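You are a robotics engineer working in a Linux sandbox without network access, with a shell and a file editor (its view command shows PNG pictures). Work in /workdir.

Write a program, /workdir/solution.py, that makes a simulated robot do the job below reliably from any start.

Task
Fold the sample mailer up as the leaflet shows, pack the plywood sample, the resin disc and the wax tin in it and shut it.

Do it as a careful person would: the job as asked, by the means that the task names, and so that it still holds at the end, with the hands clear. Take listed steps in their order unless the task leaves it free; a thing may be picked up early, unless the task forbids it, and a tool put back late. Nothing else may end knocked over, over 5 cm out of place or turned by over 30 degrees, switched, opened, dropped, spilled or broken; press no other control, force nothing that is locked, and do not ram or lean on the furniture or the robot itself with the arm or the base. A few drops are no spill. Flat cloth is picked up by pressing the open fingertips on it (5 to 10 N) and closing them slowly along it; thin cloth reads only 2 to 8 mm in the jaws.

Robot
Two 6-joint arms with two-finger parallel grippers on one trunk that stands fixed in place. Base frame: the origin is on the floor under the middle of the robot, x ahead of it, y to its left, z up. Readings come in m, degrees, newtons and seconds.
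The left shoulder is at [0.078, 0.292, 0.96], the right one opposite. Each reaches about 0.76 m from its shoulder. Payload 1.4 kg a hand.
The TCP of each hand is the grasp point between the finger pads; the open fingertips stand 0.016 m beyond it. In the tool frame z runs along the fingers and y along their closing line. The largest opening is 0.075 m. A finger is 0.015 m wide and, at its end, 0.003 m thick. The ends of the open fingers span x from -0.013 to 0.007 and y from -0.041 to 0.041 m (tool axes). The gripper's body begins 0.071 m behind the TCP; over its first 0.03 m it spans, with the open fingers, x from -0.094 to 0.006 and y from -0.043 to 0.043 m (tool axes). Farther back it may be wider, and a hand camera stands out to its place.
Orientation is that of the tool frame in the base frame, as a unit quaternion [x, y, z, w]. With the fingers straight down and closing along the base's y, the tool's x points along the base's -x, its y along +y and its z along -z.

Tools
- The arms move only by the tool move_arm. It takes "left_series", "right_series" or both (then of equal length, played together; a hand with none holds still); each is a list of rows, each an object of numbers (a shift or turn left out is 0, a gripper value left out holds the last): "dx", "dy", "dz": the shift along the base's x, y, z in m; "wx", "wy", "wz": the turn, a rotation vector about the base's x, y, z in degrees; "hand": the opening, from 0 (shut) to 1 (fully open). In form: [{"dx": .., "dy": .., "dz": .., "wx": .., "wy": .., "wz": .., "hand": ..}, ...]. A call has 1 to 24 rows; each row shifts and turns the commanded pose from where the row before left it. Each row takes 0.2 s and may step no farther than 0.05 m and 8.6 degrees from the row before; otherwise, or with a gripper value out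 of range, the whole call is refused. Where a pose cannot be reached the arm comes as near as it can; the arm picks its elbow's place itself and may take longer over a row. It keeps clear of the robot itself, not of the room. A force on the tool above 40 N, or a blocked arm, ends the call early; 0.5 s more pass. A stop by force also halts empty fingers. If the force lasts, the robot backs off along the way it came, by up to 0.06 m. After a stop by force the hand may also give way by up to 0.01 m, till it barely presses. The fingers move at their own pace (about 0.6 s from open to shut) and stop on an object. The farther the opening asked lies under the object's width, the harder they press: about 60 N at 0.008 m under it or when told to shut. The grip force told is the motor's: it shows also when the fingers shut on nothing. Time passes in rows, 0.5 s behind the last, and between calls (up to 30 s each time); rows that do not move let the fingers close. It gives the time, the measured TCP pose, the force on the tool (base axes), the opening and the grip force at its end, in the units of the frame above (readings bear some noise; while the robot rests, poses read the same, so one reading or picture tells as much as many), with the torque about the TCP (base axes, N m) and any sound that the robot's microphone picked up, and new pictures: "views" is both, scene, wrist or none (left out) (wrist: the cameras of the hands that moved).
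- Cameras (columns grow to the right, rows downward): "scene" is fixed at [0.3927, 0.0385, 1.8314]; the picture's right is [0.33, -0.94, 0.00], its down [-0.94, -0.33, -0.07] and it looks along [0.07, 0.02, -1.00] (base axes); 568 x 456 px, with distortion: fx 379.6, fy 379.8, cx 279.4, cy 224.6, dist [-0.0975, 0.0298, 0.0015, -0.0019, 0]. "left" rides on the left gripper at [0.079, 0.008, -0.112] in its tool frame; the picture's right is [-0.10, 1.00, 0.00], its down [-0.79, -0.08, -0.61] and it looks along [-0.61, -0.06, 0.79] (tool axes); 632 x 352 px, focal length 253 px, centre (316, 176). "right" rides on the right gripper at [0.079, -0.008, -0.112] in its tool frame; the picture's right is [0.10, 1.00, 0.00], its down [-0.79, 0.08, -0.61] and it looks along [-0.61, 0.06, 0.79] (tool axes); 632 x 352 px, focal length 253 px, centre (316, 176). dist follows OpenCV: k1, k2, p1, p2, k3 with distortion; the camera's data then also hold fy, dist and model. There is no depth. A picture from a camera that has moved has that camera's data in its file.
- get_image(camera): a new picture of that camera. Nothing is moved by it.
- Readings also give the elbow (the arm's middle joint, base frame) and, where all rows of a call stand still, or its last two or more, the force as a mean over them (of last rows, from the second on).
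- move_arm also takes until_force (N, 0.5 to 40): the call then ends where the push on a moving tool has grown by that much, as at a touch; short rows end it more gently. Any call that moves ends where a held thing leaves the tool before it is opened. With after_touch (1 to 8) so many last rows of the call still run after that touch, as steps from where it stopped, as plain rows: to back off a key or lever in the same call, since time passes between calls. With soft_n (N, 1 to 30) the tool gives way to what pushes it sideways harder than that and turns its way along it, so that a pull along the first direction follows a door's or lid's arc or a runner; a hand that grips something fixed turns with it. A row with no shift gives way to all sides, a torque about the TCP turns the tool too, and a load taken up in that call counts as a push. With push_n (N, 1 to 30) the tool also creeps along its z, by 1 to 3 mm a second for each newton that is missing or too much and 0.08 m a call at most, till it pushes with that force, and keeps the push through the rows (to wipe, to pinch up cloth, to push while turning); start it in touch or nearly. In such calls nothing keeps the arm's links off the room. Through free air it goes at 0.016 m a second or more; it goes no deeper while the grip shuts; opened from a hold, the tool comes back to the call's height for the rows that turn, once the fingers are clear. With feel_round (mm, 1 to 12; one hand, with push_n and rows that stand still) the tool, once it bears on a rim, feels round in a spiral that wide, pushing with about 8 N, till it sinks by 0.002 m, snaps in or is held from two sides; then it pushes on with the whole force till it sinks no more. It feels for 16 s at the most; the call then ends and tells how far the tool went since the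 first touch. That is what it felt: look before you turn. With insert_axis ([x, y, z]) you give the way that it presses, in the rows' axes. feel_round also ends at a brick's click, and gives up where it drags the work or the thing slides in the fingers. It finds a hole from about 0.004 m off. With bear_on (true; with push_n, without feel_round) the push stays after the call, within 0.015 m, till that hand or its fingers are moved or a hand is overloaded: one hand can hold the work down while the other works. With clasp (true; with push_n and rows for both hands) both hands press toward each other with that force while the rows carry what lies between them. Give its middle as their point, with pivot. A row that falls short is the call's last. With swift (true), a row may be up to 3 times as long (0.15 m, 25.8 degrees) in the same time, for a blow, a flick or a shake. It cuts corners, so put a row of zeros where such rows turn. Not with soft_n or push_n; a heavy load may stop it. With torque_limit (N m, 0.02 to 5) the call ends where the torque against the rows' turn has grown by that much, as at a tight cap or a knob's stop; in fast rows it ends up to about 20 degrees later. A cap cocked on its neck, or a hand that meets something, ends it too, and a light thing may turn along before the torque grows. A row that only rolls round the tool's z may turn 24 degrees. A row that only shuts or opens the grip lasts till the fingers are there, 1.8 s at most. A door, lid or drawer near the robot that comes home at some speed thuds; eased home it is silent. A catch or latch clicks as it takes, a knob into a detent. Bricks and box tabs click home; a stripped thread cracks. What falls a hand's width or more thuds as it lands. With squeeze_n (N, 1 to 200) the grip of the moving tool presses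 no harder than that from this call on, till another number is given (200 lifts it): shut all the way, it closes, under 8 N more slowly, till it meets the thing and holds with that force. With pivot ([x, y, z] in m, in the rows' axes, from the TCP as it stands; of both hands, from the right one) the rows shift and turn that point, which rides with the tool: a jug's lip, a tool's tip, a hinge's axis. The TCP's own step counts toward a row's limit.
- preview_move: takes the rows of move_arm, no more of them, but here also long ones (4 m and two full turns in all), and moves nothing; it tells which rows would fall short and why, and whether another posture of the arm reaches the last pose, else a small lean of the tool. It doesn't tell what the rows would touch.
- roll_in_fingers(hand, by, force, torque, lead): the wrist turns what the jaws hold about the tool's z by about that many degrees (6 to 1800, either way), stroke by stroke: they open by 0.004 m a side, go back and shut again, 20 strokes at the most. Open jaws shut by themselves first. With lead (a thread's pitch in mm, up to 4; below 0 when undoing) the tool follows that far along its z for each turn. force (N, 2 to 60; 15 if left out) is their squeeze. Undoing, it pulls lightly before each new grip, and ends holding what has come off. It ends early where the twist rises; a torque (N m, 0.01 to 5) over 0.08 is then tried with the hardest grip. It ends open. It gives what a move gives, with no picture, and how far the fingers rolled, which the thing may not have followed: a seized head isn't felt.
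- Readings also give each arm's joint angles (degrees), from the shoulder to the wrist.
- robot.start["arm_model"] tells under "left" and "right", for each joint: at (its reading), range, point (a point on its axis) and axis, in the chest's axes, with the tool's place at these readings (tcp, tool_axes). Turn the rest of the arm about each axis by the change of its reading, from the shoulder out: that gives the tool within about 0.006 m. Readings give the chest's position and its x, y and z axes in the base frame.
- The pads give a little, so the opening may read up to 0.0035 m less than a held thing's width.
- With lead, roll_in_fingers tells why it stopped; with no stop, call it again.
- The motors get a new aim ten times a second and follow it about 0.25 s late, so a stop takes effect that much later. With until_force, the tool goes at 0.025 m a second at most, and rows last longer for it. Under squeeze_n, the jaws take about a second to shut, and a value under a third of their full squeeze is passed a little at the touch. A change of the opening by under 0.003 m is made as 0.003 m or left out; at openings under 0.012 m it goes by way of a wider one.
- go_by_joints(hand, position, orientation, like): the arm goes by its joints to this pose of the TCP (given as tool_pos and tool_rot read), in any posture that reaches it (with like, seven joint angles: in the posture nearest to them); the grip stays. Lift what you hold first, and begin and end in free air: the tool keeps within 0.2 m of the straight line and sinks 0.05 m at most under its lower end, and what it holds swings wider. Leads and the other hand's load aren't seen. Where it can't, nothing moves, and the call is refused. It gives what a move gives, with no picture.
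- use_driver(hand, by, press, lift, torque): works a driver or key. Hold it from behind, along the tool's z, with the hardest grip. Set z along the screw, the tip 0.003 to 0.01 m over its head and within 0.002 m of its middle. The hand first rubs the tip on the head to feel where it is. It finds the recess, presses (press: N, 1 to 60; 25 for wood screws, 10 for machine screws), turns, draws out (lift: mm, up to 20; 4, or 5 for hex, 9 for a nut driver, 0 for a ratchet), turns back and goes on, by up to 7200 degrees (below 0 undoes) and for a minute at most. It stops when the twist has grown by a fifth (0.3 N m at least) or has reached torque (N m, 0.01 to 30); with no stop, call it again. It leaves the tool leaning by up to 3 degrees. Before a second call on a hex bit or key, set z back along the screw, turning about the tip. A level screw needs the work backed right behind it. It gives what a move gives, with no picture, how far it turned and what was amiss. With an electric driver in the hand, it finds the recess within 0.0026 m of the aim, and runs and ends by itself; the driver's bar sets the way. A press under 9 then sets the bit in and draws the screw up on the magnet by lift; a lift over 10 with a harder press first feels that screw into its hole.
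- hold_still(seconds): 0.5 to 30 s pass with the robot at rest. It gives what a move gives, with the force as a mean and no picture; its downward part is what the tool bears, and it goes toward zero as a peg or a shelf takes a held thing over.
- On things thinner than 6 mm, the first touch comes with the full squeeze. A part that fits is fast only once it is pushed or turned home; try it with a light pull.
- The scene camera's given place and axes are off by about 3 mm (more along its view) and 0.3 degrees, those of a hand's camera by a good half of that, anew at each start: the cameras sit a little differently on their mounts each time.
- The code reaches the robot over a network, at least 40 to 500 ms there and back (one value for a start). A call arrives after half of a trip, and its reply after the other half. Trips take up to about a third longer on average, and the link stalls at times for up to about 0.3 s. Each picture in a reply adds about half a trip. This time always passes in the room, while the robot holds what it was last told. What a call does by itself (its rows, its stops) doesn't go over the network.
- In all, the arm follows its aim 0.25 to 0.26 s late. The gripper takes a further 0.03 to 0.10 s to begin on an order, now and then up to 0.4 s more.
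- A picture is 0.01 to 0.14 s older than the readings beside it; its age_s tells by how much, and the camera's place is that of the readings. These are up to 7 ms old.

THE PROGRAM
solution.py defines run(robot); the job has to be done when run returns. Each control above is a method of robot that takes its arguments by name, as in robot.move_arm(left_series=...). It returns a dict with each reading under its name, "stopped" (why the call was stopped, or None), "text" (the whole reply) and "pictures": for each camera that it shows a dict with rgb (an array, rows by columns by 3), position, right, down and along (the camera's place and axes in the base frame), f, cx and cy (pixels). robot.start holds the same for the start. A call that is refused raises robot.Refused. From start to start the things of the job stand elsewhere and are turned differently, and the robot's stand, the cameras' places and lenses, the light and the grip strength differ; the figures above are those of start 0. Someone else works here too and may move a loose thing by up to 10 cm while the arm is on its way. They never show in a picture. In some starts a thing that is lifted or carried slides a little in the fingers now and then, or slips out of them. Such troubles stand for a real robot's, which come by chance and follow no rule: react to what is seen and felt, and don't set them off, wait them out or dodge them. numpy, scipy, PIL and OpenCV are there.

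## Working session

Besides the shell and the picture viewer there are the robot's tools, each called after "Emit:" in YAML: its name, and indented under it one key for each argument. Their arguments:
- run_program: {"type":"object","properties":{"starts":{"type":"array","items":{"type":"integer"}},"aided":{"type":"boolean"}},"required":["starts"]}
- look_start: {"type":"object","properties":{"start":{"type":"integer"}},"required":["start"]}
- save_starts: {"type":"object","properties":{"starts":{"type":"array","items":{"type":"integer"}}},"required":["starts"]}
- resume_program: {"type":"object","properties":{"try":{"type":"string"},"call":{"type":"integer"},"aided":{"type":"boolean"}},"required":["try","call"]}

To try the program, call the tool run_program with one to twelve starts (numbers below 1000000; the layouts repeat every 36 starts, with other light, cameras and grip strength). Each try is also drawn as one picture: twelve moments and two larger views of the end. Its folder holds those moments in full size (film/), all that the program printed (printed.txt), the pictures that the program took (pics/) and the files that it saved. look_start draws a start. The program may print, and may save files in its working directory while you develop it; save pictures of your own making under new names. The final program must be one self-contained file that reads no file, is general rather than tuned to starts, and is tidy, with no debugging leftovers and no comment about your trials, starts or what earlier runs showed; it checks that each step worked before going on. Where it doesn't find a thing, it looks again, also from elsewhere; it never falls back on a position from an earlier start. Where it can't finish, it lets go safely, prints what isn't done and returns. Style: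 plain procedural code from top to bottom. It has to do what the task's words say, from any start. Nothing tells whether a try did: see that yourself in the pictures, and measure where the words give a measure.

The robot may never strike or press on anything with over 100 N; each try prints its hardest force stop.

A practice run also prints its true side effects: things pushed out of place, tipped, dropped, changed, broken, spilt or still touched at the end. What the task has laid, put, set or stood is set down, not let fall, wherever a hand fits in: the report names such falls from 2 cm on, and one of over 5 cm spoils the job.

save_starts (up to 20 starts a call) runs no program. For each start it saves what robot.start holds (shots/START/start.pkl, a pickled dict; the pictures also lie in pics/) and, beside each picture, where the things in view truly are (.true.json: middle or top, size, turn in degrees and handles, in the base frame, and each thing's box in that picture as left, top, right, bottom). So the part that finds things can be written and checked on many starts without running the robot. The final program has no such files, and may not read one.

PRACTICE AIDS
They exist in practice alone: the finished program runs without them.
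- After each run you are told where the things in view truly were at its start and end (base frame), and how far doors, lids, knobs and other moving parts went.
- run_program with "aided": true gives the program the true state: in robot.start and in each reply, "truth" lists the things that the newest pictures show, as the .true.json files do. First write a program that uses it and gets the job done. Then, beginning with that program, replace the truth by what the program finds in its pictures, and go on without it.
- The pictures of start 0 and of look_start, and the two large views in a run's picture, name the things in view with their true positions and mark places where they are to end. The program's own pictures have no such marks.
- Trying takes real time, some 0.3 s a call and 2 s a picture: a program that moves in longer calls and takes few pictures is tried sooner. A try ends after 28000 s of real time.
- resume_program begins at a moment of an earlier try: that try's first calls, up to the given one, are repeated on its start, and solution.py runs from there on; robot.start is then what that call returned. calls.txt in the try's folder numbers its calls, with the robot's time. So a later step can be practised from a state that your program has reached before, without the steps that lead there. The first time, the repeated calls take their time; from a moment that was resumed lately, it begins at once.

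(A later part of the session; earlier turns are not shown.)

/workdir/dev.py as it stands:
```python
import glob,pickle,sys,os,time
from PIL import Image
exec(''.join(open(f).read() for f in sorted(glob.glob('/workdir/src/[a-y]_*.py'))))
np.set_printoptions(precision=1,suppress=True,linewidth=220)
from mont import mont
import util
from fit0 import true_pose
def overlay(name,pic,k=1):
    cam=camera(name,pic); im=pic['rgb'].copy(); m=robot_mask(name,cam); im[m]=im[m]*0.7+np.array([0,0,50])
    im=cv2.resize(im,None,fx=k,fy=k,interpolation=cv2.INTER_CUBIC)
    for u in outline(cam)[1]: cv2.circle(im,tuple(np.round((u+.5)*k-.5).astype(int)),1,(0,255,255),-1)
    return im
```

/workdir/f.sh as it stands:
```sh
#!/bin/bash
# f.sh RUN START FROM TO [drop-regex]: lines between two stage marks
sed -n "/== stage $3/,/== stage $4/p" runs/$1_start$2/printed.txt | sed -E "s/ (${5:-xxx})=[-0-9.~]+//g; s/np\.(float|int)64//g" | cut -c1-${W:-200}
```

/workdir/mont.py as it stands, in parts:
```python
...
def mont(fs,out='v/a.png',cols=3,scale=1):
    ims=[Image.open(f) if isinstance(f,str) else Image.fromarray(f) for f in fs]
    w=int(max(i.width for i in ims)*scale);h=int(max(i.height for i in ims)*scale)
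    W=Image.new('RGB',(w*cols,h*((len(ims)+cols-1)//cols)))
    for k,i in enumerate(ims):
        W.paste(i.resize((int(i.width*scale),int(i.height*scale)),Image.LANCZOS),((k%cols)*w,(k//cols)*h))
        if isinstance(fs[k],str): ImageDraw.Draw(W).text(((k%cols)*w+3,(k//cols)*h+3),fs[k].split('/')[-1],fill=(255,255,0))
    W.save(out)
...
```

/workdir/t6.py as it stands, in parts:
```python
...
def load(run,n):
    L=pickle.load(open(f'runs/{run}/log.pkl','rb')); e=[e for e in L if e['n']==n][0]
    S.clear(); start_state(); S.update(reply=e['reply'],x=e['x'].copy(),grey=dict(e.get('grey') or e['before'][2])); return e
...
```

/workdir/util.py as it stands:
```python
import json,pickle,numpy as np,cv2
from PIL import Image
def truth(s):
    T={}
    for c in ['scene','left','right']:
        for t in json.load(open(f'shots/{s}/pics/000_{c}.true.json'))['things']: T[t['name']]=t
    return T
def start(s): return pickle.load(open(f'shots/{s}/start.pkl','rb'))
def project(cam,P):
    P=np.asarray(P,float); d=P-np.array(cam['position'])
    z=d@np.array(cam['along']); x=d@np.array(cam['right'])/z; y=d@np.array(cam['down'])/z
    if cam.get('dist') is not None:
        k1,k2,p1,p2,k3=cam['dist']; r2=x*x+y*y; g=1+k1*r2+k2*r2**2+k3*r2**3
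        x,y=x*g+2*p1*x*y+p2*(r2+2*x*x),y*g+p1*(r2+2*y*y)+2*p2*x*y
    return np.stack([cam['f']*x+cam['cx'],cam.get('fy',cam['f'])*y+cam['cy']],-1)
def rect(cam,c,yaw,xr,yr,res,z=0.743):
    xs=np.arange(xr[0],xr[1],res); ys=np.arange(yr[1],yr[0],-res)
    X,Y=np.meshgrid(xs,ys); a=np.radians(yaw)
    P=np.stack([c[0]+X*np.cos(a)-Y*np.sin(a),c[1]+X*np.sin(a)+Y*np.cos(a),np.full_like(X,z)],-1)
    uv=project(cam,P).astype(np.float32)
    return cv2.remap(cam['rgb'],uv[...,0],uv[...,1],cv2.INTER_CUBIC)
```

```bash
cd /workdir && ls runs/060_start27/pics | sed -n '1,400p' | awk -F_ '$1>=250 && $1<=268' | grep png; cat mont.py; cat d9.py; python3 d9.py 060_start27 left 253 262; python3 d9.py 060_start27 right 253 262
```

```text
253_scene.png
258_scene.png
259_right.png
260_left.png
267_left.png
import sys,glob
from PIL import Image,ImageDraw
def mont(fs,out='v/a.png',cols=3,scale=1):
    ims=[Image.open(f) if isinstance(f,str) else Image.fromarray(f) for f in fs]
    w=int(max(i.width for i in ims)*scale);h=int(max(i.height for i in ims)*scale)
    W=Image.new('RGB',(w*cols,h*((len(ims)+cols-1)//cols)))
    for k,i in enumerate(ims):
        W.paste(i.resize((int(i.width*scale),int(i.height*scale)),Image.LANCZOS),((k%cols)*w,(k//cols)*h))
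        if isinstance(fs[k],str): ImageDraw.Draw(W).text(((k%cols)*w+3,(k//cols)*h+3),fs[k].split('/')[-1],fill=(255,255,0))
    W.save(out)
if __name__=='__main__': mont(sys.argv[3:],cols=int(sys.argv[1]),scale=float(sys.argv[2]))
# d9.py RUN HAND A B [finger]: aim and tip in the mailer's frame per call
import sys
exec(open('/workdir/dev.py').read())
import pickle,glob
run,hand,a,b=sys.argv[1],sys.argv[2],int(sys.argv[3]),int(sys.argv[4]); fg=int(sys.argv[5]) if len(sys.argv)>5 else 0
start_state()
for n,sent,r,x in pickle.load(open(glob.glob(f'runs/{run}*/moves.pkl')[0],'rb')):
    S['reply']=r; S['x']=x; S['sent']=sent
    if a<=n<=b: print(n, round(r['time'],1), 'aim',local(hand,aimed(hand),fg).round(1),'tip',tip_of(hand,fg).round(1),'F',r[hand+'_force'],round(r[hand+'_opening']*1000), [l[:100] for l in r['text'].split('\n') if 'heard' in l or 'stopped' in l])
253 308.1 aim [190. -60.   7.] tip [190.7 -61.7   6. ] F [-0.4, 0.9, 2.6] 0 []
254 309.1 aim [190.  -60.    5.2] tip [190.7 -62.    4.4] F [-3.2, 0.7, 2.4] 0 []
255 310.0 aim [190.  -60.    3.3] tip [190.5 -62.    3.8] F [-2.2, 1.3, 4.3] 0 []
256 310.9 aim [190.  -60.    2.1] tip [190.6 -61.9   3.5] F [-1.8, 0.7, 7.6] 0 []
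257 311.8 aim [190.  -60.    2.1] tip [190.5 -62.    3.5] F [-1.0, 1.0, 7.1] 0 []
258 312.7 aim [190.  -60.    2.1] tip [190.5 -62.    3.5] F [-0.8, 0.3, 7.9] 0 []
259 313.8 aim [190.  -60.    2.1] tip [190.5 -62.    3.5] F [-0.4, 1.0, 7.0] 0 []
260 314.9 aim [190.  -60.    2.1] tip [190.5 -62.    3.5] F [-0.7, 1.2, 8.2] 0 []
261 315.8 aim [190.  -60.    2.1] tip [190.5 -62.    3.5] F [-1.2, 0.4, 7.7] 0 []
262 317.9 aim [190.   14.8   0.1] tip [189.9   3.5   3.3] F [-3.4, -0.5, 3.1] 0 []
253 308.1 aim [190. -60.   7.] tip [188.6 -59.4   8.8] F [-0.8, 0.2, 2.6] 0 []
254 309.1 aim [190. -60.   7.] tip [188.7 -59.5   8.8] F [-0.9, 0.5, 1.9] 0 []
255 310.0 aim [190. -60.   7.] tip [188.7 -59.6   8.8] F [0.1, 0.8, 1.5] 0 []
256 310.9 aim [190. -60.   7.] tip [188.7 -59.6   8.8] F [-0.9, 1.2, 1.4] 0 []
257 311.8 aim [190.  -60.    4.8] tip [188.5 -60.    6.3] F [-0.1, 0.4, 1.4] 0 []
258 312.7 aim [190.  -60.    2.6] tip [188.2 -60.1   4. ] F [0.7, -0.1, 2.2] 0 []
259 313.8 aim [190.  -60.    0.7] tip [188.2 -60.2   1.9] F [0.4, -0.1, 2.2] 0 []
260 314.9 aim [190.  -60.   -1.3] tip [188.5 -60.3   0.7] F [0.8, -0.2, 5.1] 0 []
261 315.8 aim [190.  -60.   -2.3] tip [188.5 -60.3   0.4] F [-1.5, 0.2, 8.0] 0 []
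262 317.9 aim [190.   14.8  -4.3] tip [189.    6.7  -0.1] F [-4.3, -0.8, 3.0] 0 []
```

```bash
cd /workdir && ls runs/060_start27/pics | wc -l; ls runs/060_start27/pics | grep png | sed -n '88,112p' | tr '\n' ' '; python3 - <<'E'
import pickle,sys
sys.path.insert(0,'/workdir')
from mont import mont
L=pickle.load(open('runs/060_start27/log.pkl','rb'))
ims=[(l['n'],l['name'],l['picture']['rgb']) for l in L if l['n'] in (252,266)]
print([(a,b) for a,b,c in ims])
mont([c for a,b,c in ims[:6]],cols=3,scale=0.9)
E
```

```text
174
[(252, 'scene'), (252, 'right'), (252, 'left'), (266, 'scene'), (266, 'left'), (266, 'right'), (266, 'scene'), (266, 'left'), (266, 'right')]
```

View /workdir/v/a.png

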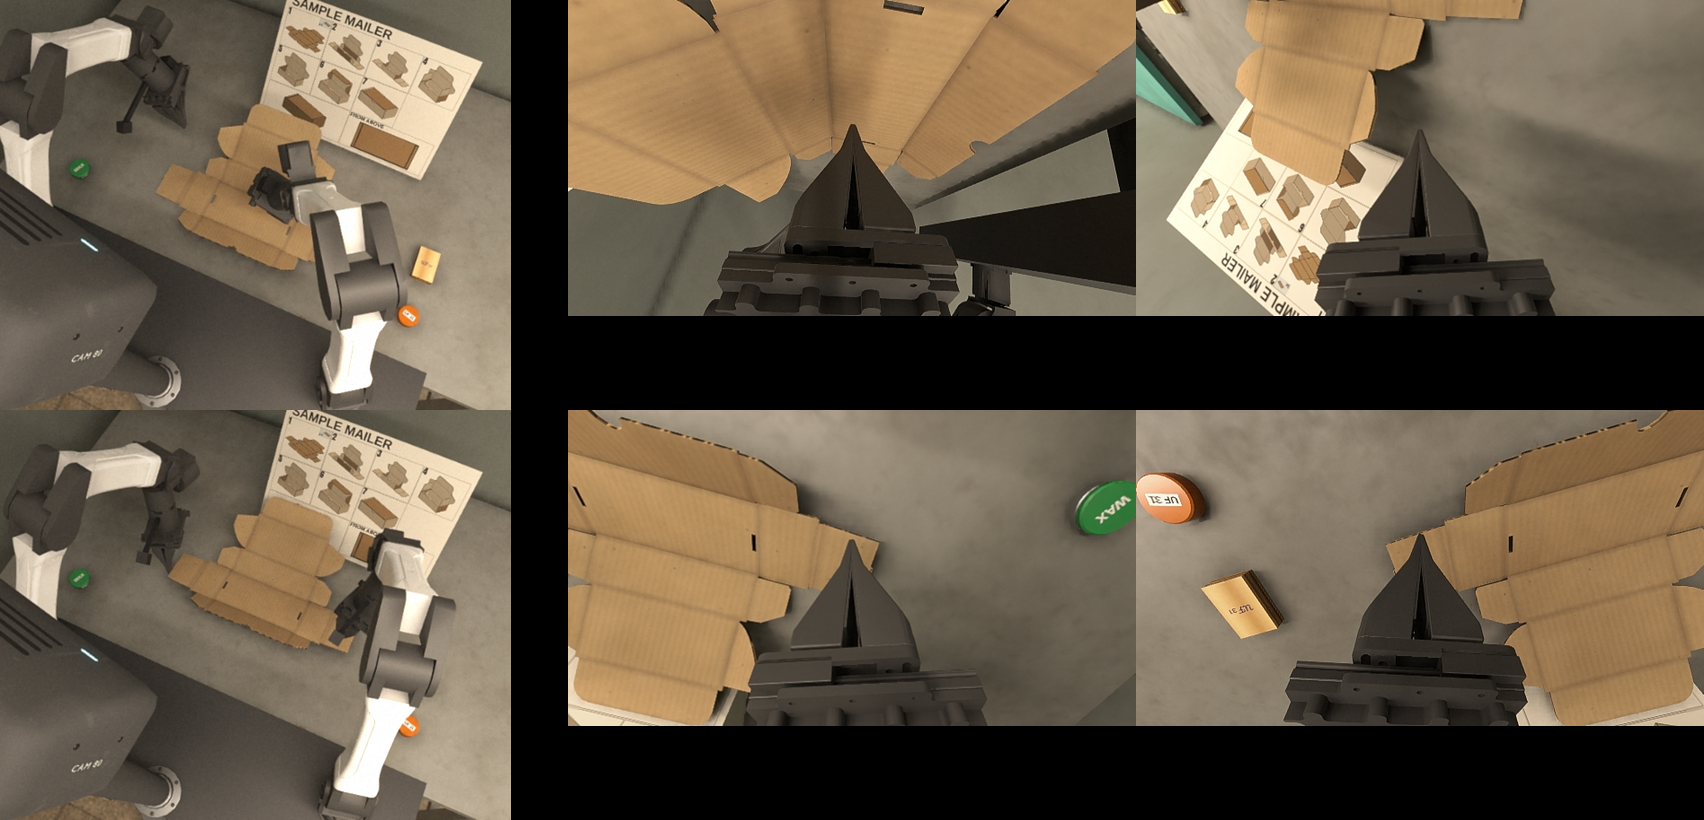

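```bash
cd /workdir && cat exp.py; cut -c1-220 runs/064_start0/printed.txt; cut -c1-200 runs/063_start0/printed.txt | head -50
```

```text
def experiment(robot):
    rewind(robot,'060_start0','060_start0/state_343.pkl',420)
    hand,holder='left','right'
    def across(hand, x, opening, z, y=0,lean=32):
        return at(hand, (x, y, z), tilted(0, lean), opening)
    both=lambda tag: full(hand,tag)
    tool = held(90, 31, -65)
    go(holder, at(holder, (50, -4, 30), tool), at(holder, (60, -10, 105), tool), across(holder,95,30,90,0))
    go(holder, across(holder,95,30,60,-10), across(holder,95,30,24,-12)); both('straddle')
    go(hand, across(hand,95, 13, 12), squeeze_n=200)
    go(hand, across(hand,95, 13, 36))
    go(holder, across(holder,95,0,24,-12),squeeze_n=12)
    go(holder, across(holder,95,0,7,-6),speed=30); both('front ear')
    go(hand, across(hand,95, 7, 36))
    for z in (26,14):
        go(hand, across(hand,95, 7, z),speed=30); both(f'z {z}')
    go(holder, across(holder,95,24,14,-6),squeeze_n=200)
    go(holder, across(holder,95,24,24,22)); both('front ear free')
    go(hand, across(hand,95, 7, 12),squeeze_n=6)
    go(holder, across(holder,95,0,24,22),squeeze_n=14)
    go(holder, across(holder,95,0,7,16),speed=30); both('back ear')
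    go(hand, across(hand,95, 7, 2),speed=30); both('drag')
    go(hand, across(hand,95, 18, 12)); both('open')
    wait(3); both('waited')
    wall=94.5
    go(hand, at(hand, (wall, -7, 78), tilted(0), 30), at(hand, (wall - 6, -7, 78), tilted(0)))
    go(hand, at(hand, (wall - 6, -7, 64), tilted(0)));  both('touch')
    press(hand, 10, 4); both('pressed')
#425 straddle O=90.1 T=66.7 I=113.3 x=91.9 fr=80.2 bk=nan | l [91.3  0.8 13.2] F[ 1.2 -0.2 -0.1] o8.3 g60 | r [96.1 -9.8 24.2] F[-1.   0.5  2. ] o30.0 g0
#432 front ear O=89.6 T=70.6 I=105.5 x=87.7 fr=nan bk=nan | l [94.   0.  37.4] F[ 0.5 -0.5 -1.7] o12.5 g0 | r [93.7 -3.5  8.8] F[-5.  -1.1  7.6] o2.6 g15
#437 z 26 O=90.0 T=70.4 I=109.7 x=91.8 fr=nan bk=nan | l [94.6  2.7 33.1] F[-7.8  1.3 12.8] o8.6 g34 | r [93.5 -2.9  8.7] F[-2.5 -0.5  5.9] o2.6 g15
   !! 438 ['stopped in row 2 (left hand): the force on the tool passed its limit at 43 N (the readings are from after the stop); the commanded pose is now the measured one']
#441 z 14 O=90.4 T=71.7 I=108.5 x=91.8 fr=nan bk=nan | l [94.5  4.  32.9] F[-6.   2.5 13.2] o8.6 g35 | r [92.6 -2.8  9.5] F[0.1 0.  0.3] o2.6 g15
#446 front ear free O=90.4 T=71.6 I=108.5 x=91.7 fr=nan bk=nan | l [94.3  4.2 32.9] F[-6.1  2.3 13.9] o8.6 g34 | r [95.3 22.3 24.1] F[-3.  -1.1  0.7] o23.8 g0
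   !! 447 ['stopped in row 1 (left hand): the force on the tool passed its limit at 47 N (the readings are from after the stop); the commanded pose is now the measured one']
#452 back ear O=89.9 T=72.2 I=108.0 x=91.8 fr=nan bk=nan | l [93.   9.8 32.8] F[-1.7  0.3  2.1] o8.6 g33 | r [91.3 24.1 16.1] F[-5.4  1.3 14.5] o2.6 g25
   !! 453 ['heard: click', 'stopped in row 6 (left hand): the force on the tool passed its limit at 44 N (the readings are from after the stop); the commanded pose is now the measured one']
#456 drag O=90.3 T=94.2 I=86.3 x=91.8 fr=nan bk=nan | l [94.3 14.  28.8] F[-5.3  2.4  9.3] o8.9 g35 | r [91.2 25.7 16.7] F[-1.3 -0.5  1.1] o2.6 g23
#460 open O=89.5 T=94.2 I=85.1 x=90.6 fr=nan bk=nan | l [94.7  0.9 10.9] F[ 1.8 -0.4  2.8] o17.8 g0 | r [91.2 25.5 16.5] F[-1.6  0.   1.4] o2.6 g23
#464 waited O=89.5 T=94.2 I=85.1 x=90.6 fr=nan bk=nan | l [94.3  0.9 10.5] F[ 1.3 -1.4  1.9] o17.8 g1 | r [91.2 25.5 16.4] F[-1.4 -0.5  1.6] o2.3 g23
#469 touch O=90.0 T=94.8 I=85.2 x=91.3 fr=nan bk=nan | l [ 90.6 -12.4  63.1] F[-3.5  1.5 15.5] o0.0 g13 | r [91.4 25.5 16.5] F[-0.9  0.1  0.8] o2.6 g23
#472 pressed O=90.0 T=94.8 I=85.2 x=91.3 fr=nan bk=nan | l [ 90.6 -12.4  63.1] F[-3.5  1.5 15.5] o0.0 g13 | r [91.4 25.5 16.5] F[-0.9  0.1  0.8] o2.6 g23
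#423 straddle O=90.1 T=66.7 I=113.3 tab x=91.86 z=2.82 open 8.3 grip 60 F[ 1.1 -0.1  0. ] tip [91.2  0.8 13.2]
       front=nan back=nan RFE=94.4 RBE=87.6 [95.9 23.9 24.8] [-1.3, 1.0, 1.5] 0.03 0.1
#426 high O=89.8 T=69.3 I=106.1 tab x=87.00 z=2.77 open 13.5 grip 0 F[ 1.  -0.4 -2.8] tip [96.3  0.9 36.5]
       front=nan back=nan RFE=94.3 RBE=87.6 [96.  23.8 24.7] [0.0, 0.9, 1.5] 0.03 0.0
#428 ear O=89.5 T=70.7 I=104.8 tab x=87.05 z=2.66 open 13.2 grip 0 F[ 0.4 -0.2 -1.5] tip [94.   1.1 36.8]
       front=nan back=nan RFE=88.6 RBE=88.2 [93.4 23.1 23.7] [0.7, 0.5, 0.9] 0.0026 15.4
#430 ear 18 O=89.5 T=71.0 I=104.4 tab x=86.94 z=2.64 open 13.2 grip 0 F[ 0.2 -0.6 -1.3] tip [93.7  1.  37.2]
       front=nan back=nan RFE=88.6 RBE=88.7 [93.1 23.4 20.4] [-2.4, -0.1, 9.1] 0.0026 14.5
#432 ear 12 O=89.5 T=70.8 I=104.4 tab x=86.74 z=2.68 open 13.2 grip 0 F[-0.8 -1.2 -2.2] tip [93.6  0.9 37.2]
       front=nan back=nan RFE=88.6 RBE=89.3 [93.1 24.5 17.6] [-6.7, -2.2, 12.7] 0.0026 15.7
#434 ear 7 O=89.5 T=70.8 I=104.3 tab x=86.64 z=2.69 open 13.2 grip 0 F[ 0.3 -1.  -2. ] tip [93.7  0.9 37.2]
       front=nan back=nan RFE=88.6 RBE=88.9 [92.8 24.5 13.9] [-4.8, 0.2, 10.4] 0.0026 15.1
#438 grip O=89.9 T=69.8 I=110.2 tab x=91.73 z=2.49 open 8.9 grip 14 F[-0.9  0.5 -0.6] tip [94.8  0.6 38.1]
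       front=nan back=nan RFE=88.6 RBE=89.1 [92.9 24.  12.5] [-3.2, -0.8, 9.6] 0.0026 14.2
#440 z 30 O=89.9 T=70.3 I=109.8 tab x=91.81 z=2.44 open 8.9 grip 15 F[-6.5  4.1 14. ] tip [95.9  0.7 36.3]
       front=nan back=nan RFE=88.6 RBE=89.2 [92.8 24.2 12.3] [-3.0, -1.1, 9.5] 0.0026 14.3
#442 z 24 O=90.0 T=72.1 I=108.0 tab x=91.74 z=2.22 open 9.2 grip 15 F[-6.8  1.2 17.5] tip [95.8  2.3 32. ]
       front=nan back=nan RFE=88.6 RBE=89.1 [92.8 24.5 12.2] [-2.1, 0.1, 9.3] 0.0026 14.5
#444 z 18 O=90.2 T=73.5 I=106.7 tab x=91.79 z=2.04 open 9.2 grip 17 F[-7.6  3.2 18.8] tip [95.3  4.2 27.5]
       front=nan back=nan RFE=88.6 RBE=89.1 [92.6 24.6 12.5] [-2.2, 0.1, 7.4] 0.0026 14.3
#446 z 12 O=90.3 T=74.7 I=105.5 tab x=91.75 z=1.89 open 9.2 grip 15 F[-7.   0.8 18.8] tip [95.1  6.3 22. ]
       front=nan back=nan RFE=88.6 RBE=89.1 [92.8 24.8 12.5] [-2.6, -0.9, 8.1] 0.0026 14.4
#448 open O=90.0 T=73.6 I=105.4 tab x=90.55 z=2.06 open 18.2 grip 0 F[ 3.3 -2.3 -1.1] tip [97.1  0.6 15. ]
       front=nan back=nan RFE=88.6 RBE=89.2 [92.8 24.6 12.4] [-2.5, 0.2, 8.7] 0.0026 15.0
#450 ear free O=89.9 T=73.6 I=105.4 tab x=90.55 z=2.07 open 18.2 grip 0 F[ 1.2 -0.4  0.5] tip [97.2  0.4 14.8]
       front=nan back=nan RFE=88.6 RBE=87.9 [97.2 19.7 13.1] [-1.5, 1.4, -2.5] 0.0238 0.0
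#455 pressed O=89.9 T=71.5 I=107.4 tab x=90.52 z=2.31 open 0.0 grip 45 F[-4.7  3.2  8.6] tip [95.1 -7.5 65.5]
       front=nan back=nan RFE=88.6 RBE=87.8 [97.1 19.9 13.2] [-0.3, 0.7, -1.5] 0.0238 0.1
#457 off O=89.9 T=72.1 I=106.9 tab x=90.60 z=2.24 open 0.0 grip 45 F[ 0.8  0.2 -2.9] tip [94.5 -7.2 92.6]
       front=nan back=nan RFE=88.6 RBE=87.8 [97.1 20.  13.3] [-0.6, 0.2, -1.2] 0.0238 0.0
```

```bash
cd /workdir && python3 - <<'E'
import pickle,numpy as np,itertools
for s in (0,15,16,20,27,35):
    L=[l for l in pickle.load(open(f'runs/060_start{s}/log.pkl','rb')) if 'share' in l]
    print(s,' '.join(f"{n}:"+'/'.join(f"{l['name'][0]}{l['share']*100:.0f}" for l in g) for n,g in itertools.groupby(L,key=lambda l:l['n'])))
E
```

```text
0 5:s89 8:l97/r97 11:l94/r99 65:s88 66:l100 75:s93 76:l98 93:s92 94:r90 104:s91 105:l90 115:s94 116:r92 121:s87/r92/l96 134:l96 146:l91 159:l86 168:l93 180:s101/r74/l96 189:l96 201:s93/r86/l85 214:l91 231:s105/l94 260:s91/r80 264:s92/r78/l80 286:s93/l71 300:s94/l82 306:s94/l88/r90 327:s92/r78 341:s93/r83 347:s95/r83/l87 370:l99 379:l97 389:l95 461:s63/l59/r71 465:s77/l62/r91 474:r94 483:r96 492:r99 562:s74/l57/r79 570:r90 596:r84 617:l75 634:s72/l0/r79 657:s0/l0 664:s0/l66/r0 687:s0/r52 705:s50/l68/r64
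15 5:s100 8:l98/r105 11:l96/r97 74:s101 75:l86 83:s100 84:l98 89:s100/r97/l99 100:l93 113:l88 126:l91 134:l90 146:s102/r95/l94 154:l94 166:s98/r90/l88 176:l101 193:s103/l98 220:s102/r88 224:s102/r80/l82 244:s103/l78 258:s97/l79 264:s100/l88/r84 283:s102/r71 297:s99/r79 303:s99/r80/l93 326:l98 336:l97 345:l98 355:l98 364:l98 435:s100/l94/r87 439:s100/l92/r92 448:r99 457:r97 465:r98 474:r98 482:r98
16 5:s102 8:l87/r77 11:l82/r77 68:s103 69:r95 82:s101 83:l89 95:s102 96:l94 110:s104 111:l101 120:s100 121:r100 131:s103 132:l96 141:s101 142:r98 147:s109/r94/l99 160:l94 171:l96 184:l89 195:l88 205:l91 217:s99/r86/l94 227:l94 239:s100/r95/l95 247:l95 259:s96/r86/l87 271:l102 288:s100/l98 317:s95/r95 321:s98/r86/l72 341:s105/l77 355:s98/l73 361:s94/l86/r77 381:s96/r81 395:s97/r82 401:s98/r89/l88 423:l97 432:l97 441:l98 513:s96/l95/r87 517:s98/l92/r92 525:r97 534:r97 544:r97 553:r97 563:r97
20 5:s99 8:l100/r99 11:l92/r99 57:s100 58:l91 65:s102 66:l90 80:s101 81:l98 90:s101 91:r103 96:s105/r96/l91 107:l94 118:l87 130:l90 139:l94 151:s100/r94/l97 159:l97 171:s103/r91/l86 183:l108 200:s99/l94 228:s102/r87 232:s99/r80/l80 252:s100/l79 266:s97/l77 272:s97/l89/r81 292:s102/r74 306:s104/r80 312:s99/r87/l86 334:l97 343:l96 417:s93/l93/r88 421:s99/l93/r89 429:r97 438:r97 447:r96 455:r95 506:s100/l86/r91 514:r98 541:r103 563:l151 578:s102/l100/r91 600:s103/l94 607:s100/l95/r91 629:s93/r86 647:s100/l106/r93
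27 5:s100 8:l84/r73 11:l82/r78 59:s0 64:s100 65:l83 77:s110 78:l78 88:s99 89:l69 100:s101 101:l90 111:s0 116:s100 117:l108 128:s102 129:r89 140:s102 141:r94 152:s100 153:l97 163:s103 164:r94 169:s102/r96/l99 180:l98 190:l96 201:l93 213:l86 221:l87 233:s99/r93/l95 240:l96 252:s93/r96/l82 266:s51/l0/r0/s73/l0/r0 279:l0 294:s58/l0 321:s0/r0/s0/r0 325:s0/r0/l0 340:s0/l0 354:s0/l0 360:s0/l0/r0 381:s0/r0/s0/r0 395:s0/r0/s0/r0 409:s0/r0/s0/r0
35 5:s88 8:l97/r84 11:l93/r82 91:s95 92:l75 106:s93 107:r99 119:s101 120:r100 136:s100 137:l91 150:s97 151:l93 163:s88 164:r93 173:s88 174:r75 179:s83/r99/l98 191:l93 203:l94 213:l87 222:l90 234:s97/r68/l98
```

```bash
cd /workdir && W=170 ./f.sh 060 35 0 3 "LFE|LBE|RFE|RBE|RW" | grep -v guess | head -42; python3 d9.py 060_start35 right 214 260 | cut -c1-120
```

```text
== stage 0
edge 358.0
#19 15s/26 surveyed  M[571. 182. 741.] 110 t0
   est  [576.2 180.2 110. ] 
   true ply [ 702. -190.  749.] y-7 t0 res [ 579. -193.  748.] y-15 t0 wax [532. 460. 749.] y81 t0 | est ply [ 686. -212.  -74.] res [ 586. -194.    0.] wax [537. 459.   
#21 20s/32 see plywood sample 0.73 [ 708. -183.   -7.] was [ 686. -212.  -74.] grasp ((16.0), 40)  M[571. 182. 741.] 110 t0
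#26 30s/47 see plywood sample 0.85 [ 587.9 -216.3    7. ] was [ 589.9 -204.3   -7. ] grasp ((83.0), 30)  M[571. 182. 741.] 110 t0
#29 37s/56 lifted plywood sample R [-375.1  126.1   37.5] F[-1.6 -0.1  1.6] o0  M[571. 182. 741.] 110 t0
   !! 31 ['stopped in row 10 (right hand): the force on the tool passed its limit at 40 N (the readings are from after the stop); the commanded pose is now the measured o
   !! 32 ['stopped in row 1 (right hand): the force on the tool passed its limit at 40 N (the readings are from after the stop); the commanded pose is now the measured on
#35 46s/68 see plywood sample 0.31 [ 365.4 -218.1   38. ] was [ 469.4 -235.1    7. ] grasp ((97.0), 30)  M[571. 182. 741.] 110 t0
#44 63s/90 see plywood sample 0.84 [ 510.7 -217.3   11. ] was [ 511.7 -222.3   14. ] grasp ((-76.0), 30)  M[571. 182. 741.] 110 t0
#47 68s/97 lifted plywood sample R [-350.3  200.    30.5] F[-0.6 -0.9 -2.6] o45  M[571. 182. 741.] 110 t0
#57 80s/116 parked plywood sample ((423.0), -410, 90) R [-498.6  343.7   53.4] F[ 0.   1.  -2.9] o66  M[571. 182. 741.] 110 t0
#59 83s/119 see resin disc 0.00 [ 456. -171.    0.] was [ 586. -194.    0.] grasp ((41.39369817386176), 15)  M[571. 182. 741.] 110 t0
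#65 90s/129 see resin disc 0.71 [ 456. -198.    0.] was [ 456. -200.    0.] grasp ((74.17233770013196), 0)  M[571. 182. 741.] 110 t0
#68 95s/135 lifted resin disc R [-313.3  242.5   29.8] F[ 0.1 -0.1 -1.3] o42  M[571. 182. 741.] 110 t0
#80 108s/152 parked resin disc ((543.0), -410, 90) R [-542.4  236.7   49. ] F[ 9.8 -1.5 -1. ] o64  M[571. 182. 741.] 110 t0
#92 121s/179 left planned [552.8 106.9 158.3] est [555.9  96.3 152.4]  M[555.  94. 742.] 153 t0
#107 141s/207 right planned [ 564.9   11.4 -159.1] est [ 576.9   40.2 -173. ]  M[572.  32. 742.] -173 t0
#120 156s/230 right planned [ 563.3  -27.1 -138.4] est [ 580.2  -30.8 -143.2]  M[574. -39. 742.] -144 t0
#137 177s/255 left planned [ 490.7 -129.6  -97.5] est [ 506.9 -113.7 -111.4]  M[ 500. -121.  742.] -112 t0
#151 192s/274 left planned [ 447.  -122.7  -76.3] est [ 438.4 -126.6  -79.4]  M[ 431. -133.  742.] -80 t0
#164 208s/298 right planned [427.5  -1.8 -90.6] est [424.4  -3.3 -90.1]  M[418.  -9. 742.] -91 t0
#174 219s/311 right planned [427.8   8.3 -90.1] est [426.3   4.2 -90.3]  M[420.  -2. 742.] -91 t0
#175 219s/312 placed  M[420.  -2. 742.] -91 t0
   est  [426.3   4.2 -90.3] 
   true ply [ 408. -415.  749.] y90 t0 res [ 530. -416.  748.] y-36 t0 wax [532. 460. 749.] y81 t0 | est ply [ 423. -410.   90.] res [ 543. -410.   90.] wax [537. 459.   
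   checkpoint 175
== stage 1
#199 244s/369 push 18 level 0.6 L [129.3 165.4   1.7] F[-2.4  4.4  3.7] o60 M[420.  -2. 742.] -91 t0
#201 248s/377 up L [104.7 165.7  37. ] F[ 1.6 -2.  -0.1] o60 LW=4.1 M[420.  -2. 742.] -91 t0
#203 249s/382 free L [147.1 165.   42.8] F[ 8.8 -3.  -1. ] o60 LW=4.1 M[420.  -2. 742.] -91 t0
   est  [426.6   4.6 -90.4] LW=4~2
#209 256s/395 push 20 level 1.1 L [128.7 165.7   2.1] F[-10.5   8.2   3.7] o60 LW=4.3 M[420.  -2. 742.] -91 t0
#211 259s/402 up L [111.8 166.   38. ] F[-2.9  4.2  0.9] o60 LW=51.6 M[420.  -2. 742.] -91 t0
#213 261s/407 free L [147.1 163.3  41.9] F[11.2 -4.4 -3.4] o60 LW=25.8 M[420.  -2. 742.] -91 t0
   est  [427.7   4.9 -90.6] LW=25~1
#224 275s/432 wedged L [ 90.2 162.8   2.6] F[-10.6   2.9   2.6] o0 front=-0.6 LW=50.7 M[420.  -2. 742.] -91 t0
#227 283s/447 lifted L [ 81.2  10.6 200.6] F[ 2.6  0.4 -0.3] o0 front=-1.3 lid=-0.7 LW=27.1 M[375.  -4. 791.] -91 t72
   pic 234 right 0.68
#234 290s/462 check front front=-1.3 LW=27.0 M[412.  -4. 742.] -93 t0
214 263.6 aim [50. 20. 90.] tip [47.7 18.1 83.8] F [-4.1, -2.6, -0.1] 0 []
215 265.6 aim [-10. -59.   6.] tip [-10.  -60.3   4.3] F [-0.6, 1.3, 6.8] 0 []
216 266.5 aim [-10.  -59.    3.8] tip [-10.1 -60.7   3.8] F [-1.5, -1.0, 8.6] 0 []
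217 267.4 aim [-10.  -59.    1.9] tip [ -9.8 -60.9   3.2] F [-2.4, -1.8, 12.8] 0 []
218 268.3 aim [-10.  -59.    0.7] tip [ -9.9 -61.2   3. ] F [-3.3, -3.0, 14.4] 0 []
219 269.2 aim [-10.  -59.   -0.3] tip [ -9.6 -60.8   2.7] F [-5.4, -2.7, 16.6] 0 []
220 270.1 aim [-10.  -59.   -1.3] tip [ -9.6 -60.9   2.7] F [-4.8, -3.7, 17.7] 0 []
221 270.9 aim [-10.  -59.   -2.3] tip [ -9.6 -60.9   2.3] F [-5.5, -4.0, 19.5] 0 []
223 273.7 aim [-10.  -59.2  -2.3] tip [ -9.5 -61.1   2.4] F [-4.0, -2.8, 19.3] 0 []
224 275.4 aim [-10.  -59.2  -2.3] tip [ -9.5 -61.    2.4] F [-5.2, -1.6, 19.0] 0 []
225 279.1 aim [-10.  -59.2  -2.3] tip [ -8.9 -67.9  -5.9] F [-2.0, -0.4, 3.5] 0 []
226 282.8 aim [-10.  -59.2  -2.3] tip [ -8.9 -67.8  -6.1] F [-2.9, 0.3, 3.7] 0 []
228 285.9 aim [-10.  -59.2  -2.3] tip [ -8.9 -67.8  -6.3] F [-3.4, -0.7, 3.0] 0 []
229 287.2 aim [-10.  -59.2  -2.3] tip [ -9.1 -68.   -6.6] F [-2.2, -1.0, 2.6] 0 []
230 288.9 aim [-10.  -59.2   9.7] tip [ -8.3 -69.6   4.5] F [-1.8, -0.3, 4.0] 0 []
231 290.4 aim [-10.  -59.2  59.7] tip [-12.2 -62.3  54.7] F [3.1, 3.4, -2.0] 0 []
235 293.5 aim [50. 20. 90.] tip [48.2 17.5 85.4] F [-3.1, -1.9, -0.7] 0 []
236 295.6 aim [-10. -59.   6.] tip [-12.4 -62.3   3.3] F [-1.4, -2.4, 6.7] 0 []
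237 296.4 aim [-10.  -59.    3.8] tip [-11.3 -61.4   2.3] F [0.1, 1.4, 4.2] 0 []
238 297.5 aim [-10.  -59.    1.2] tip [-11.8 -61.9  -0.6] F [-1.0, 0.3, 5.4] 0 []
239 298.4 aim [-10.  -59.   -1.3] tip [-11.7 -61.4  -2.4] F [-0.4, -0.5, 4.6] 0 []
240 299.2 aim [-10.  -59.   -3.8] tip [-11.2 -62.8  -6.4] F [-0.3, 0.6, 3.3] 0 []
241 300.1 aim [-10.  -59.   -6.6] tip [-10.2 -63.6  -8.7] F [-0.9, 1.0, 2.1] 0 []
242 301.0 aim [-10.  -59.   -9.6] tip [ -9.9 -64.5 -13.4] F [-2.5, -1.9, 1.8] 0 []
243 301.9 aim [-10.  -59.  -12.6] tip [-10.5 -64.5 -16.1] F [-2.2, -1.3, 1.4] 0 []
244 302.8 aim [-10.  -59.  -15.7] tip [-11.2 -64.  -20.3] F [-1.4, -1.2, 1.6] 0 []
245 303.7 aim [-10.  -59.  -18.8] tip [-10.9 -64.3 -22. ] F [-1.3, 0.8, 2.2] 0 []
246 304.6 aim [-10.  -59.  -21.8] tip [-10.2 -65.2 -25.7] F [-2.5, -2.9, 2.7] 0 []
```

```bash
cd /workdir && for s in 0 15 16; do grep "push [0-9]\| up \|free " runs/060_start$s/printed.txt | sed -E 's/ (LFE|LBE|RFE|RBE|front|back|lid|flap)=[-0-9.~]+//g; s/ M\[.*//' | cut -c1-150 | grep "push\|free" | paste - - | sed -E 's/#[0-9]+ [0-9s/]+ //g; s/free [LR] \[[^]]*\] F\[[^]]*\] o[0-9]+//' ; echo; done
```

```text
push 18 level 0.9 L [129.1 164.    2.3] F[-5.8  6.6  4.1] o60 LW=0.5 RW=0.3	 LW=12.8 RW=0.3
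push 20 level 0.5 L [128.7 164.5   2.4] F[-8.3  7.2  2.3] o60 LW=13.7 RW=0.3	 LW=30.2 RW=0.3
push 18 level 1.6 L [215.5 -21.2   2.6] F[-1.9  4.6  1.6] o60 RT=1.1	 LO=0.4 LT=2.2 LI=-1.5 RT=1.1
push 20 level 1.9 L [214.8 -19.9   3.3] F[-1.4  6.4  1.5] o60 LT=2.4 LI=-1.3 RT=1.1	 LT=10.0 LI=1.0 RT=1.1
push 18 level 1.5 R [215.2 -19.    1.5] F[-5.8 -7.3  9. ] o60 LO=41.9 LT=55.9 LI=64.2	 LO=41.8 LT=56.0 LI=64.2 RT=2.2 RI=-1.3
push 20 level 1.5 R [216.  -19.5   1.9] F[-4.9 -8.9 10.7] o59 LO=41.7 LT=56.0 LI=64.2 RT=1.3	 LO=41.7 LT=56.0 LI=64.2 RT=12.3 RI=2.6

push 18 level -0.1 L [127.9 165.7   1.2] F[-1.8  5.6  3.8] o60 LW=0.4 RW=0.3	 LW=14.6 RW=0.3
push 20 level -0.5 L [126.5 166.1   1.2] F[6.4 1.9 3.2] o60 LW=14.8 RW=0.3	 LW=27.8 RW=0.3
push 18 level 2.5 L [215.3 -19.7   4.4] F[0.3 4.8 2.6] o60 RT=1.1	 LO=0.8 LT=-0.8 LI=-0.9 RW=-0.5 RT=1.1
push 20 level 2.5 L [215.2 -18.4   4.3] F[-2.3  5.5  2.9] o60 RT=1.1	 LO=0.9 LT=-0.5 LI=-0.8 RW=-0.4 RT=1.1
push 22 level 2.3 L [214.8 -20.5   5.5] F[-0.6  6.8  0.4] o60 LO=0.4 LT=0.3 RT=1.1	 LO=0.6 LT=0.7 LI=-0.7 RW=-0.4 RT=1.1
push 24 level 2.2 L [214.5 -20.    4.9] F[-3.1  8.7  4.5] o60 LT=1.8 LI=0.9 RT=1.1	 LT=14.1 LI=4.3 RW=-0.4 RT=1.0
push 18 level 1.7 R [221.7 -20.9   3.2] F[ -5.8 -11.1  20.8] o59 LO=89.3 LT=71.9 LI=101.5 RT=-0.6 RI=0.7	 LO=89.3 LT=72.2 LI=101.1 RT=-0.6 RI=0.7
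push 20 level 2.3 R [221.1 -22.7   3.9] F[ -8.5 -11.6  24.4] o59 LO=89.3 LT=72.3 LI=100.8 RT=-0.8 RI=1.0	 LO=89.3 LT=72.6 LI=100.4 RI=0.9
push 22 level 2.2 R [220.  -19.9   4.8] F[ -5.9 -11.5  17.5] o59 LO=89.3 LT=72.8 LI=99.9 RT=-0.5 RI=0.7	 LO=89.2 LT=73.0 LI=99.5 RT=-0.4 RI=0.7
push 24 level 2.2 R [220.5 -21.1   5. ] F[ -8.5 -13.6  26.1] o59 LO=89.2 LT=73.2 LI=99.2 RT=-0.8 RI=1.0	 LO=89.2 LT=73.4 LI=98.8 RT=0.4 RI=0.6

push 18 level 0.4 L [128.8 166.6   2. ] F[-4.2  5.7  3.5] o60 LW=0.3 RW=0.3	 LW=8.4 RW=0.3
push 20 level -0.1 L [127.7 165.9   1.2] F[-5.4  7.4  5.5] o60 LW=8.9 RW=0.3	 LW=24.8 RW=0.3
push 22 level 0.2 L [123.8 166.1   0.7] F[-7.9  7.6  5.5] o60 LW=25.1 RW=0.3	 LW=31.6 RW=0.3
push 18 level 1.5 L [214.6 -21.    2.3] F[-4.   7.2  8.6] o60 LT=0.4 RT=1.1	 LT=3.0 LI=-0.4 RT=1.1
push 20 level 1.4 L [214.1 -20.    2.5] F[-3.6  7.6 10.1] o60 LT=2.2 RT=1.1	 LT=10.9 LI=2.7 RT=1.1
push 18 level 1.0 R [221.8 -24.    2.2] F[ -7.8 -12.6  23.7] o59 LO=89.5 LT=94.1 LI=85.2 RT=-0.8 RI=1.0	 LW=19.0 LO=89.5 LT=94.1 LI=85.2 RI=0.7
push 20 level 0.8 R [221.5 -23.1   2.7] F[ -8.2 -11.7  25.6] o59 LO=89.5 LT=94.1 LI=85.2 RT=-0.8 RI=1.0	 LW=19.0 LO=89.5 LT=94.1 LI=85.2 RT=-0.9 RI=0.9
push 22 level 1.7 R [221.7 -22.4   3.3] F[ -8.1 -13.9  23.1] o59 LO=89.5 LT=94.1 LI=85.2 RT=-0.7 RI=0.9	 LW=19.0 LO=89.5 LT=94.1 LI=85.2 RT=-0.8 RI=0.8
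push 24 level 0.9 R [222.5 -24.5   3.9] F[ -8.5 -14.3  29.7] o58 LO=89.5 LT=94.1 LI=85.2 RT=-1.0 RI=1.2	 LW=19.1 LO=89.5 LT=94.1 LI=85.2 RT=-1.0 RI=1.1
```

```bash
cd /workdir && cat dev.py; cat > d12.py <<'E'
exec(open('/workdir/dev.py').read())
import pickle
from mont import mont
L=pickle.load(open('runs/060_start20/log.pkl','rb'))
ims=[]
for l in L:
    if l.get('shot') and l['n']>=510:
        print(l['n'],l['name']); 
        if l['n'] in (515,529,553,572): ims.append(l['picture']['rgb'])
mont(ims,cols=2,scale=1.2)
E
python3 d12.py
```

```text
import glob,pickle,sys,os,time
from PIL import Image
exec(''.join(open(f).read() for f in sorted(glob.glob('/workdir/src/[a-y]_*.py'))))
np.set_printoptions(precision=1,suppress=True,linewidth=220)
from mont import mont
import util
from fit0 import true_pose
def overlay(name,pic,k=1):
    cam=camera(name,pic); im=pic['rgb'].copy(); m=robot_mask(name,cam); im[m]=im[m]*0.7+np.array([0,0,50])
    im=cv2.resize(im,None,fx=k,fy=k,interpolation=cv2.INTER_CUBIC)
    for u in outline(cam)[1]: cv2.circle(im,tuple(np.round((u+.5)*k-.5).astype(int)),1,(0,255,255),-1)
    return im
515 right
529 right
533 right
535 right
542 right
553 right
557 left
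564 left
572 left
```

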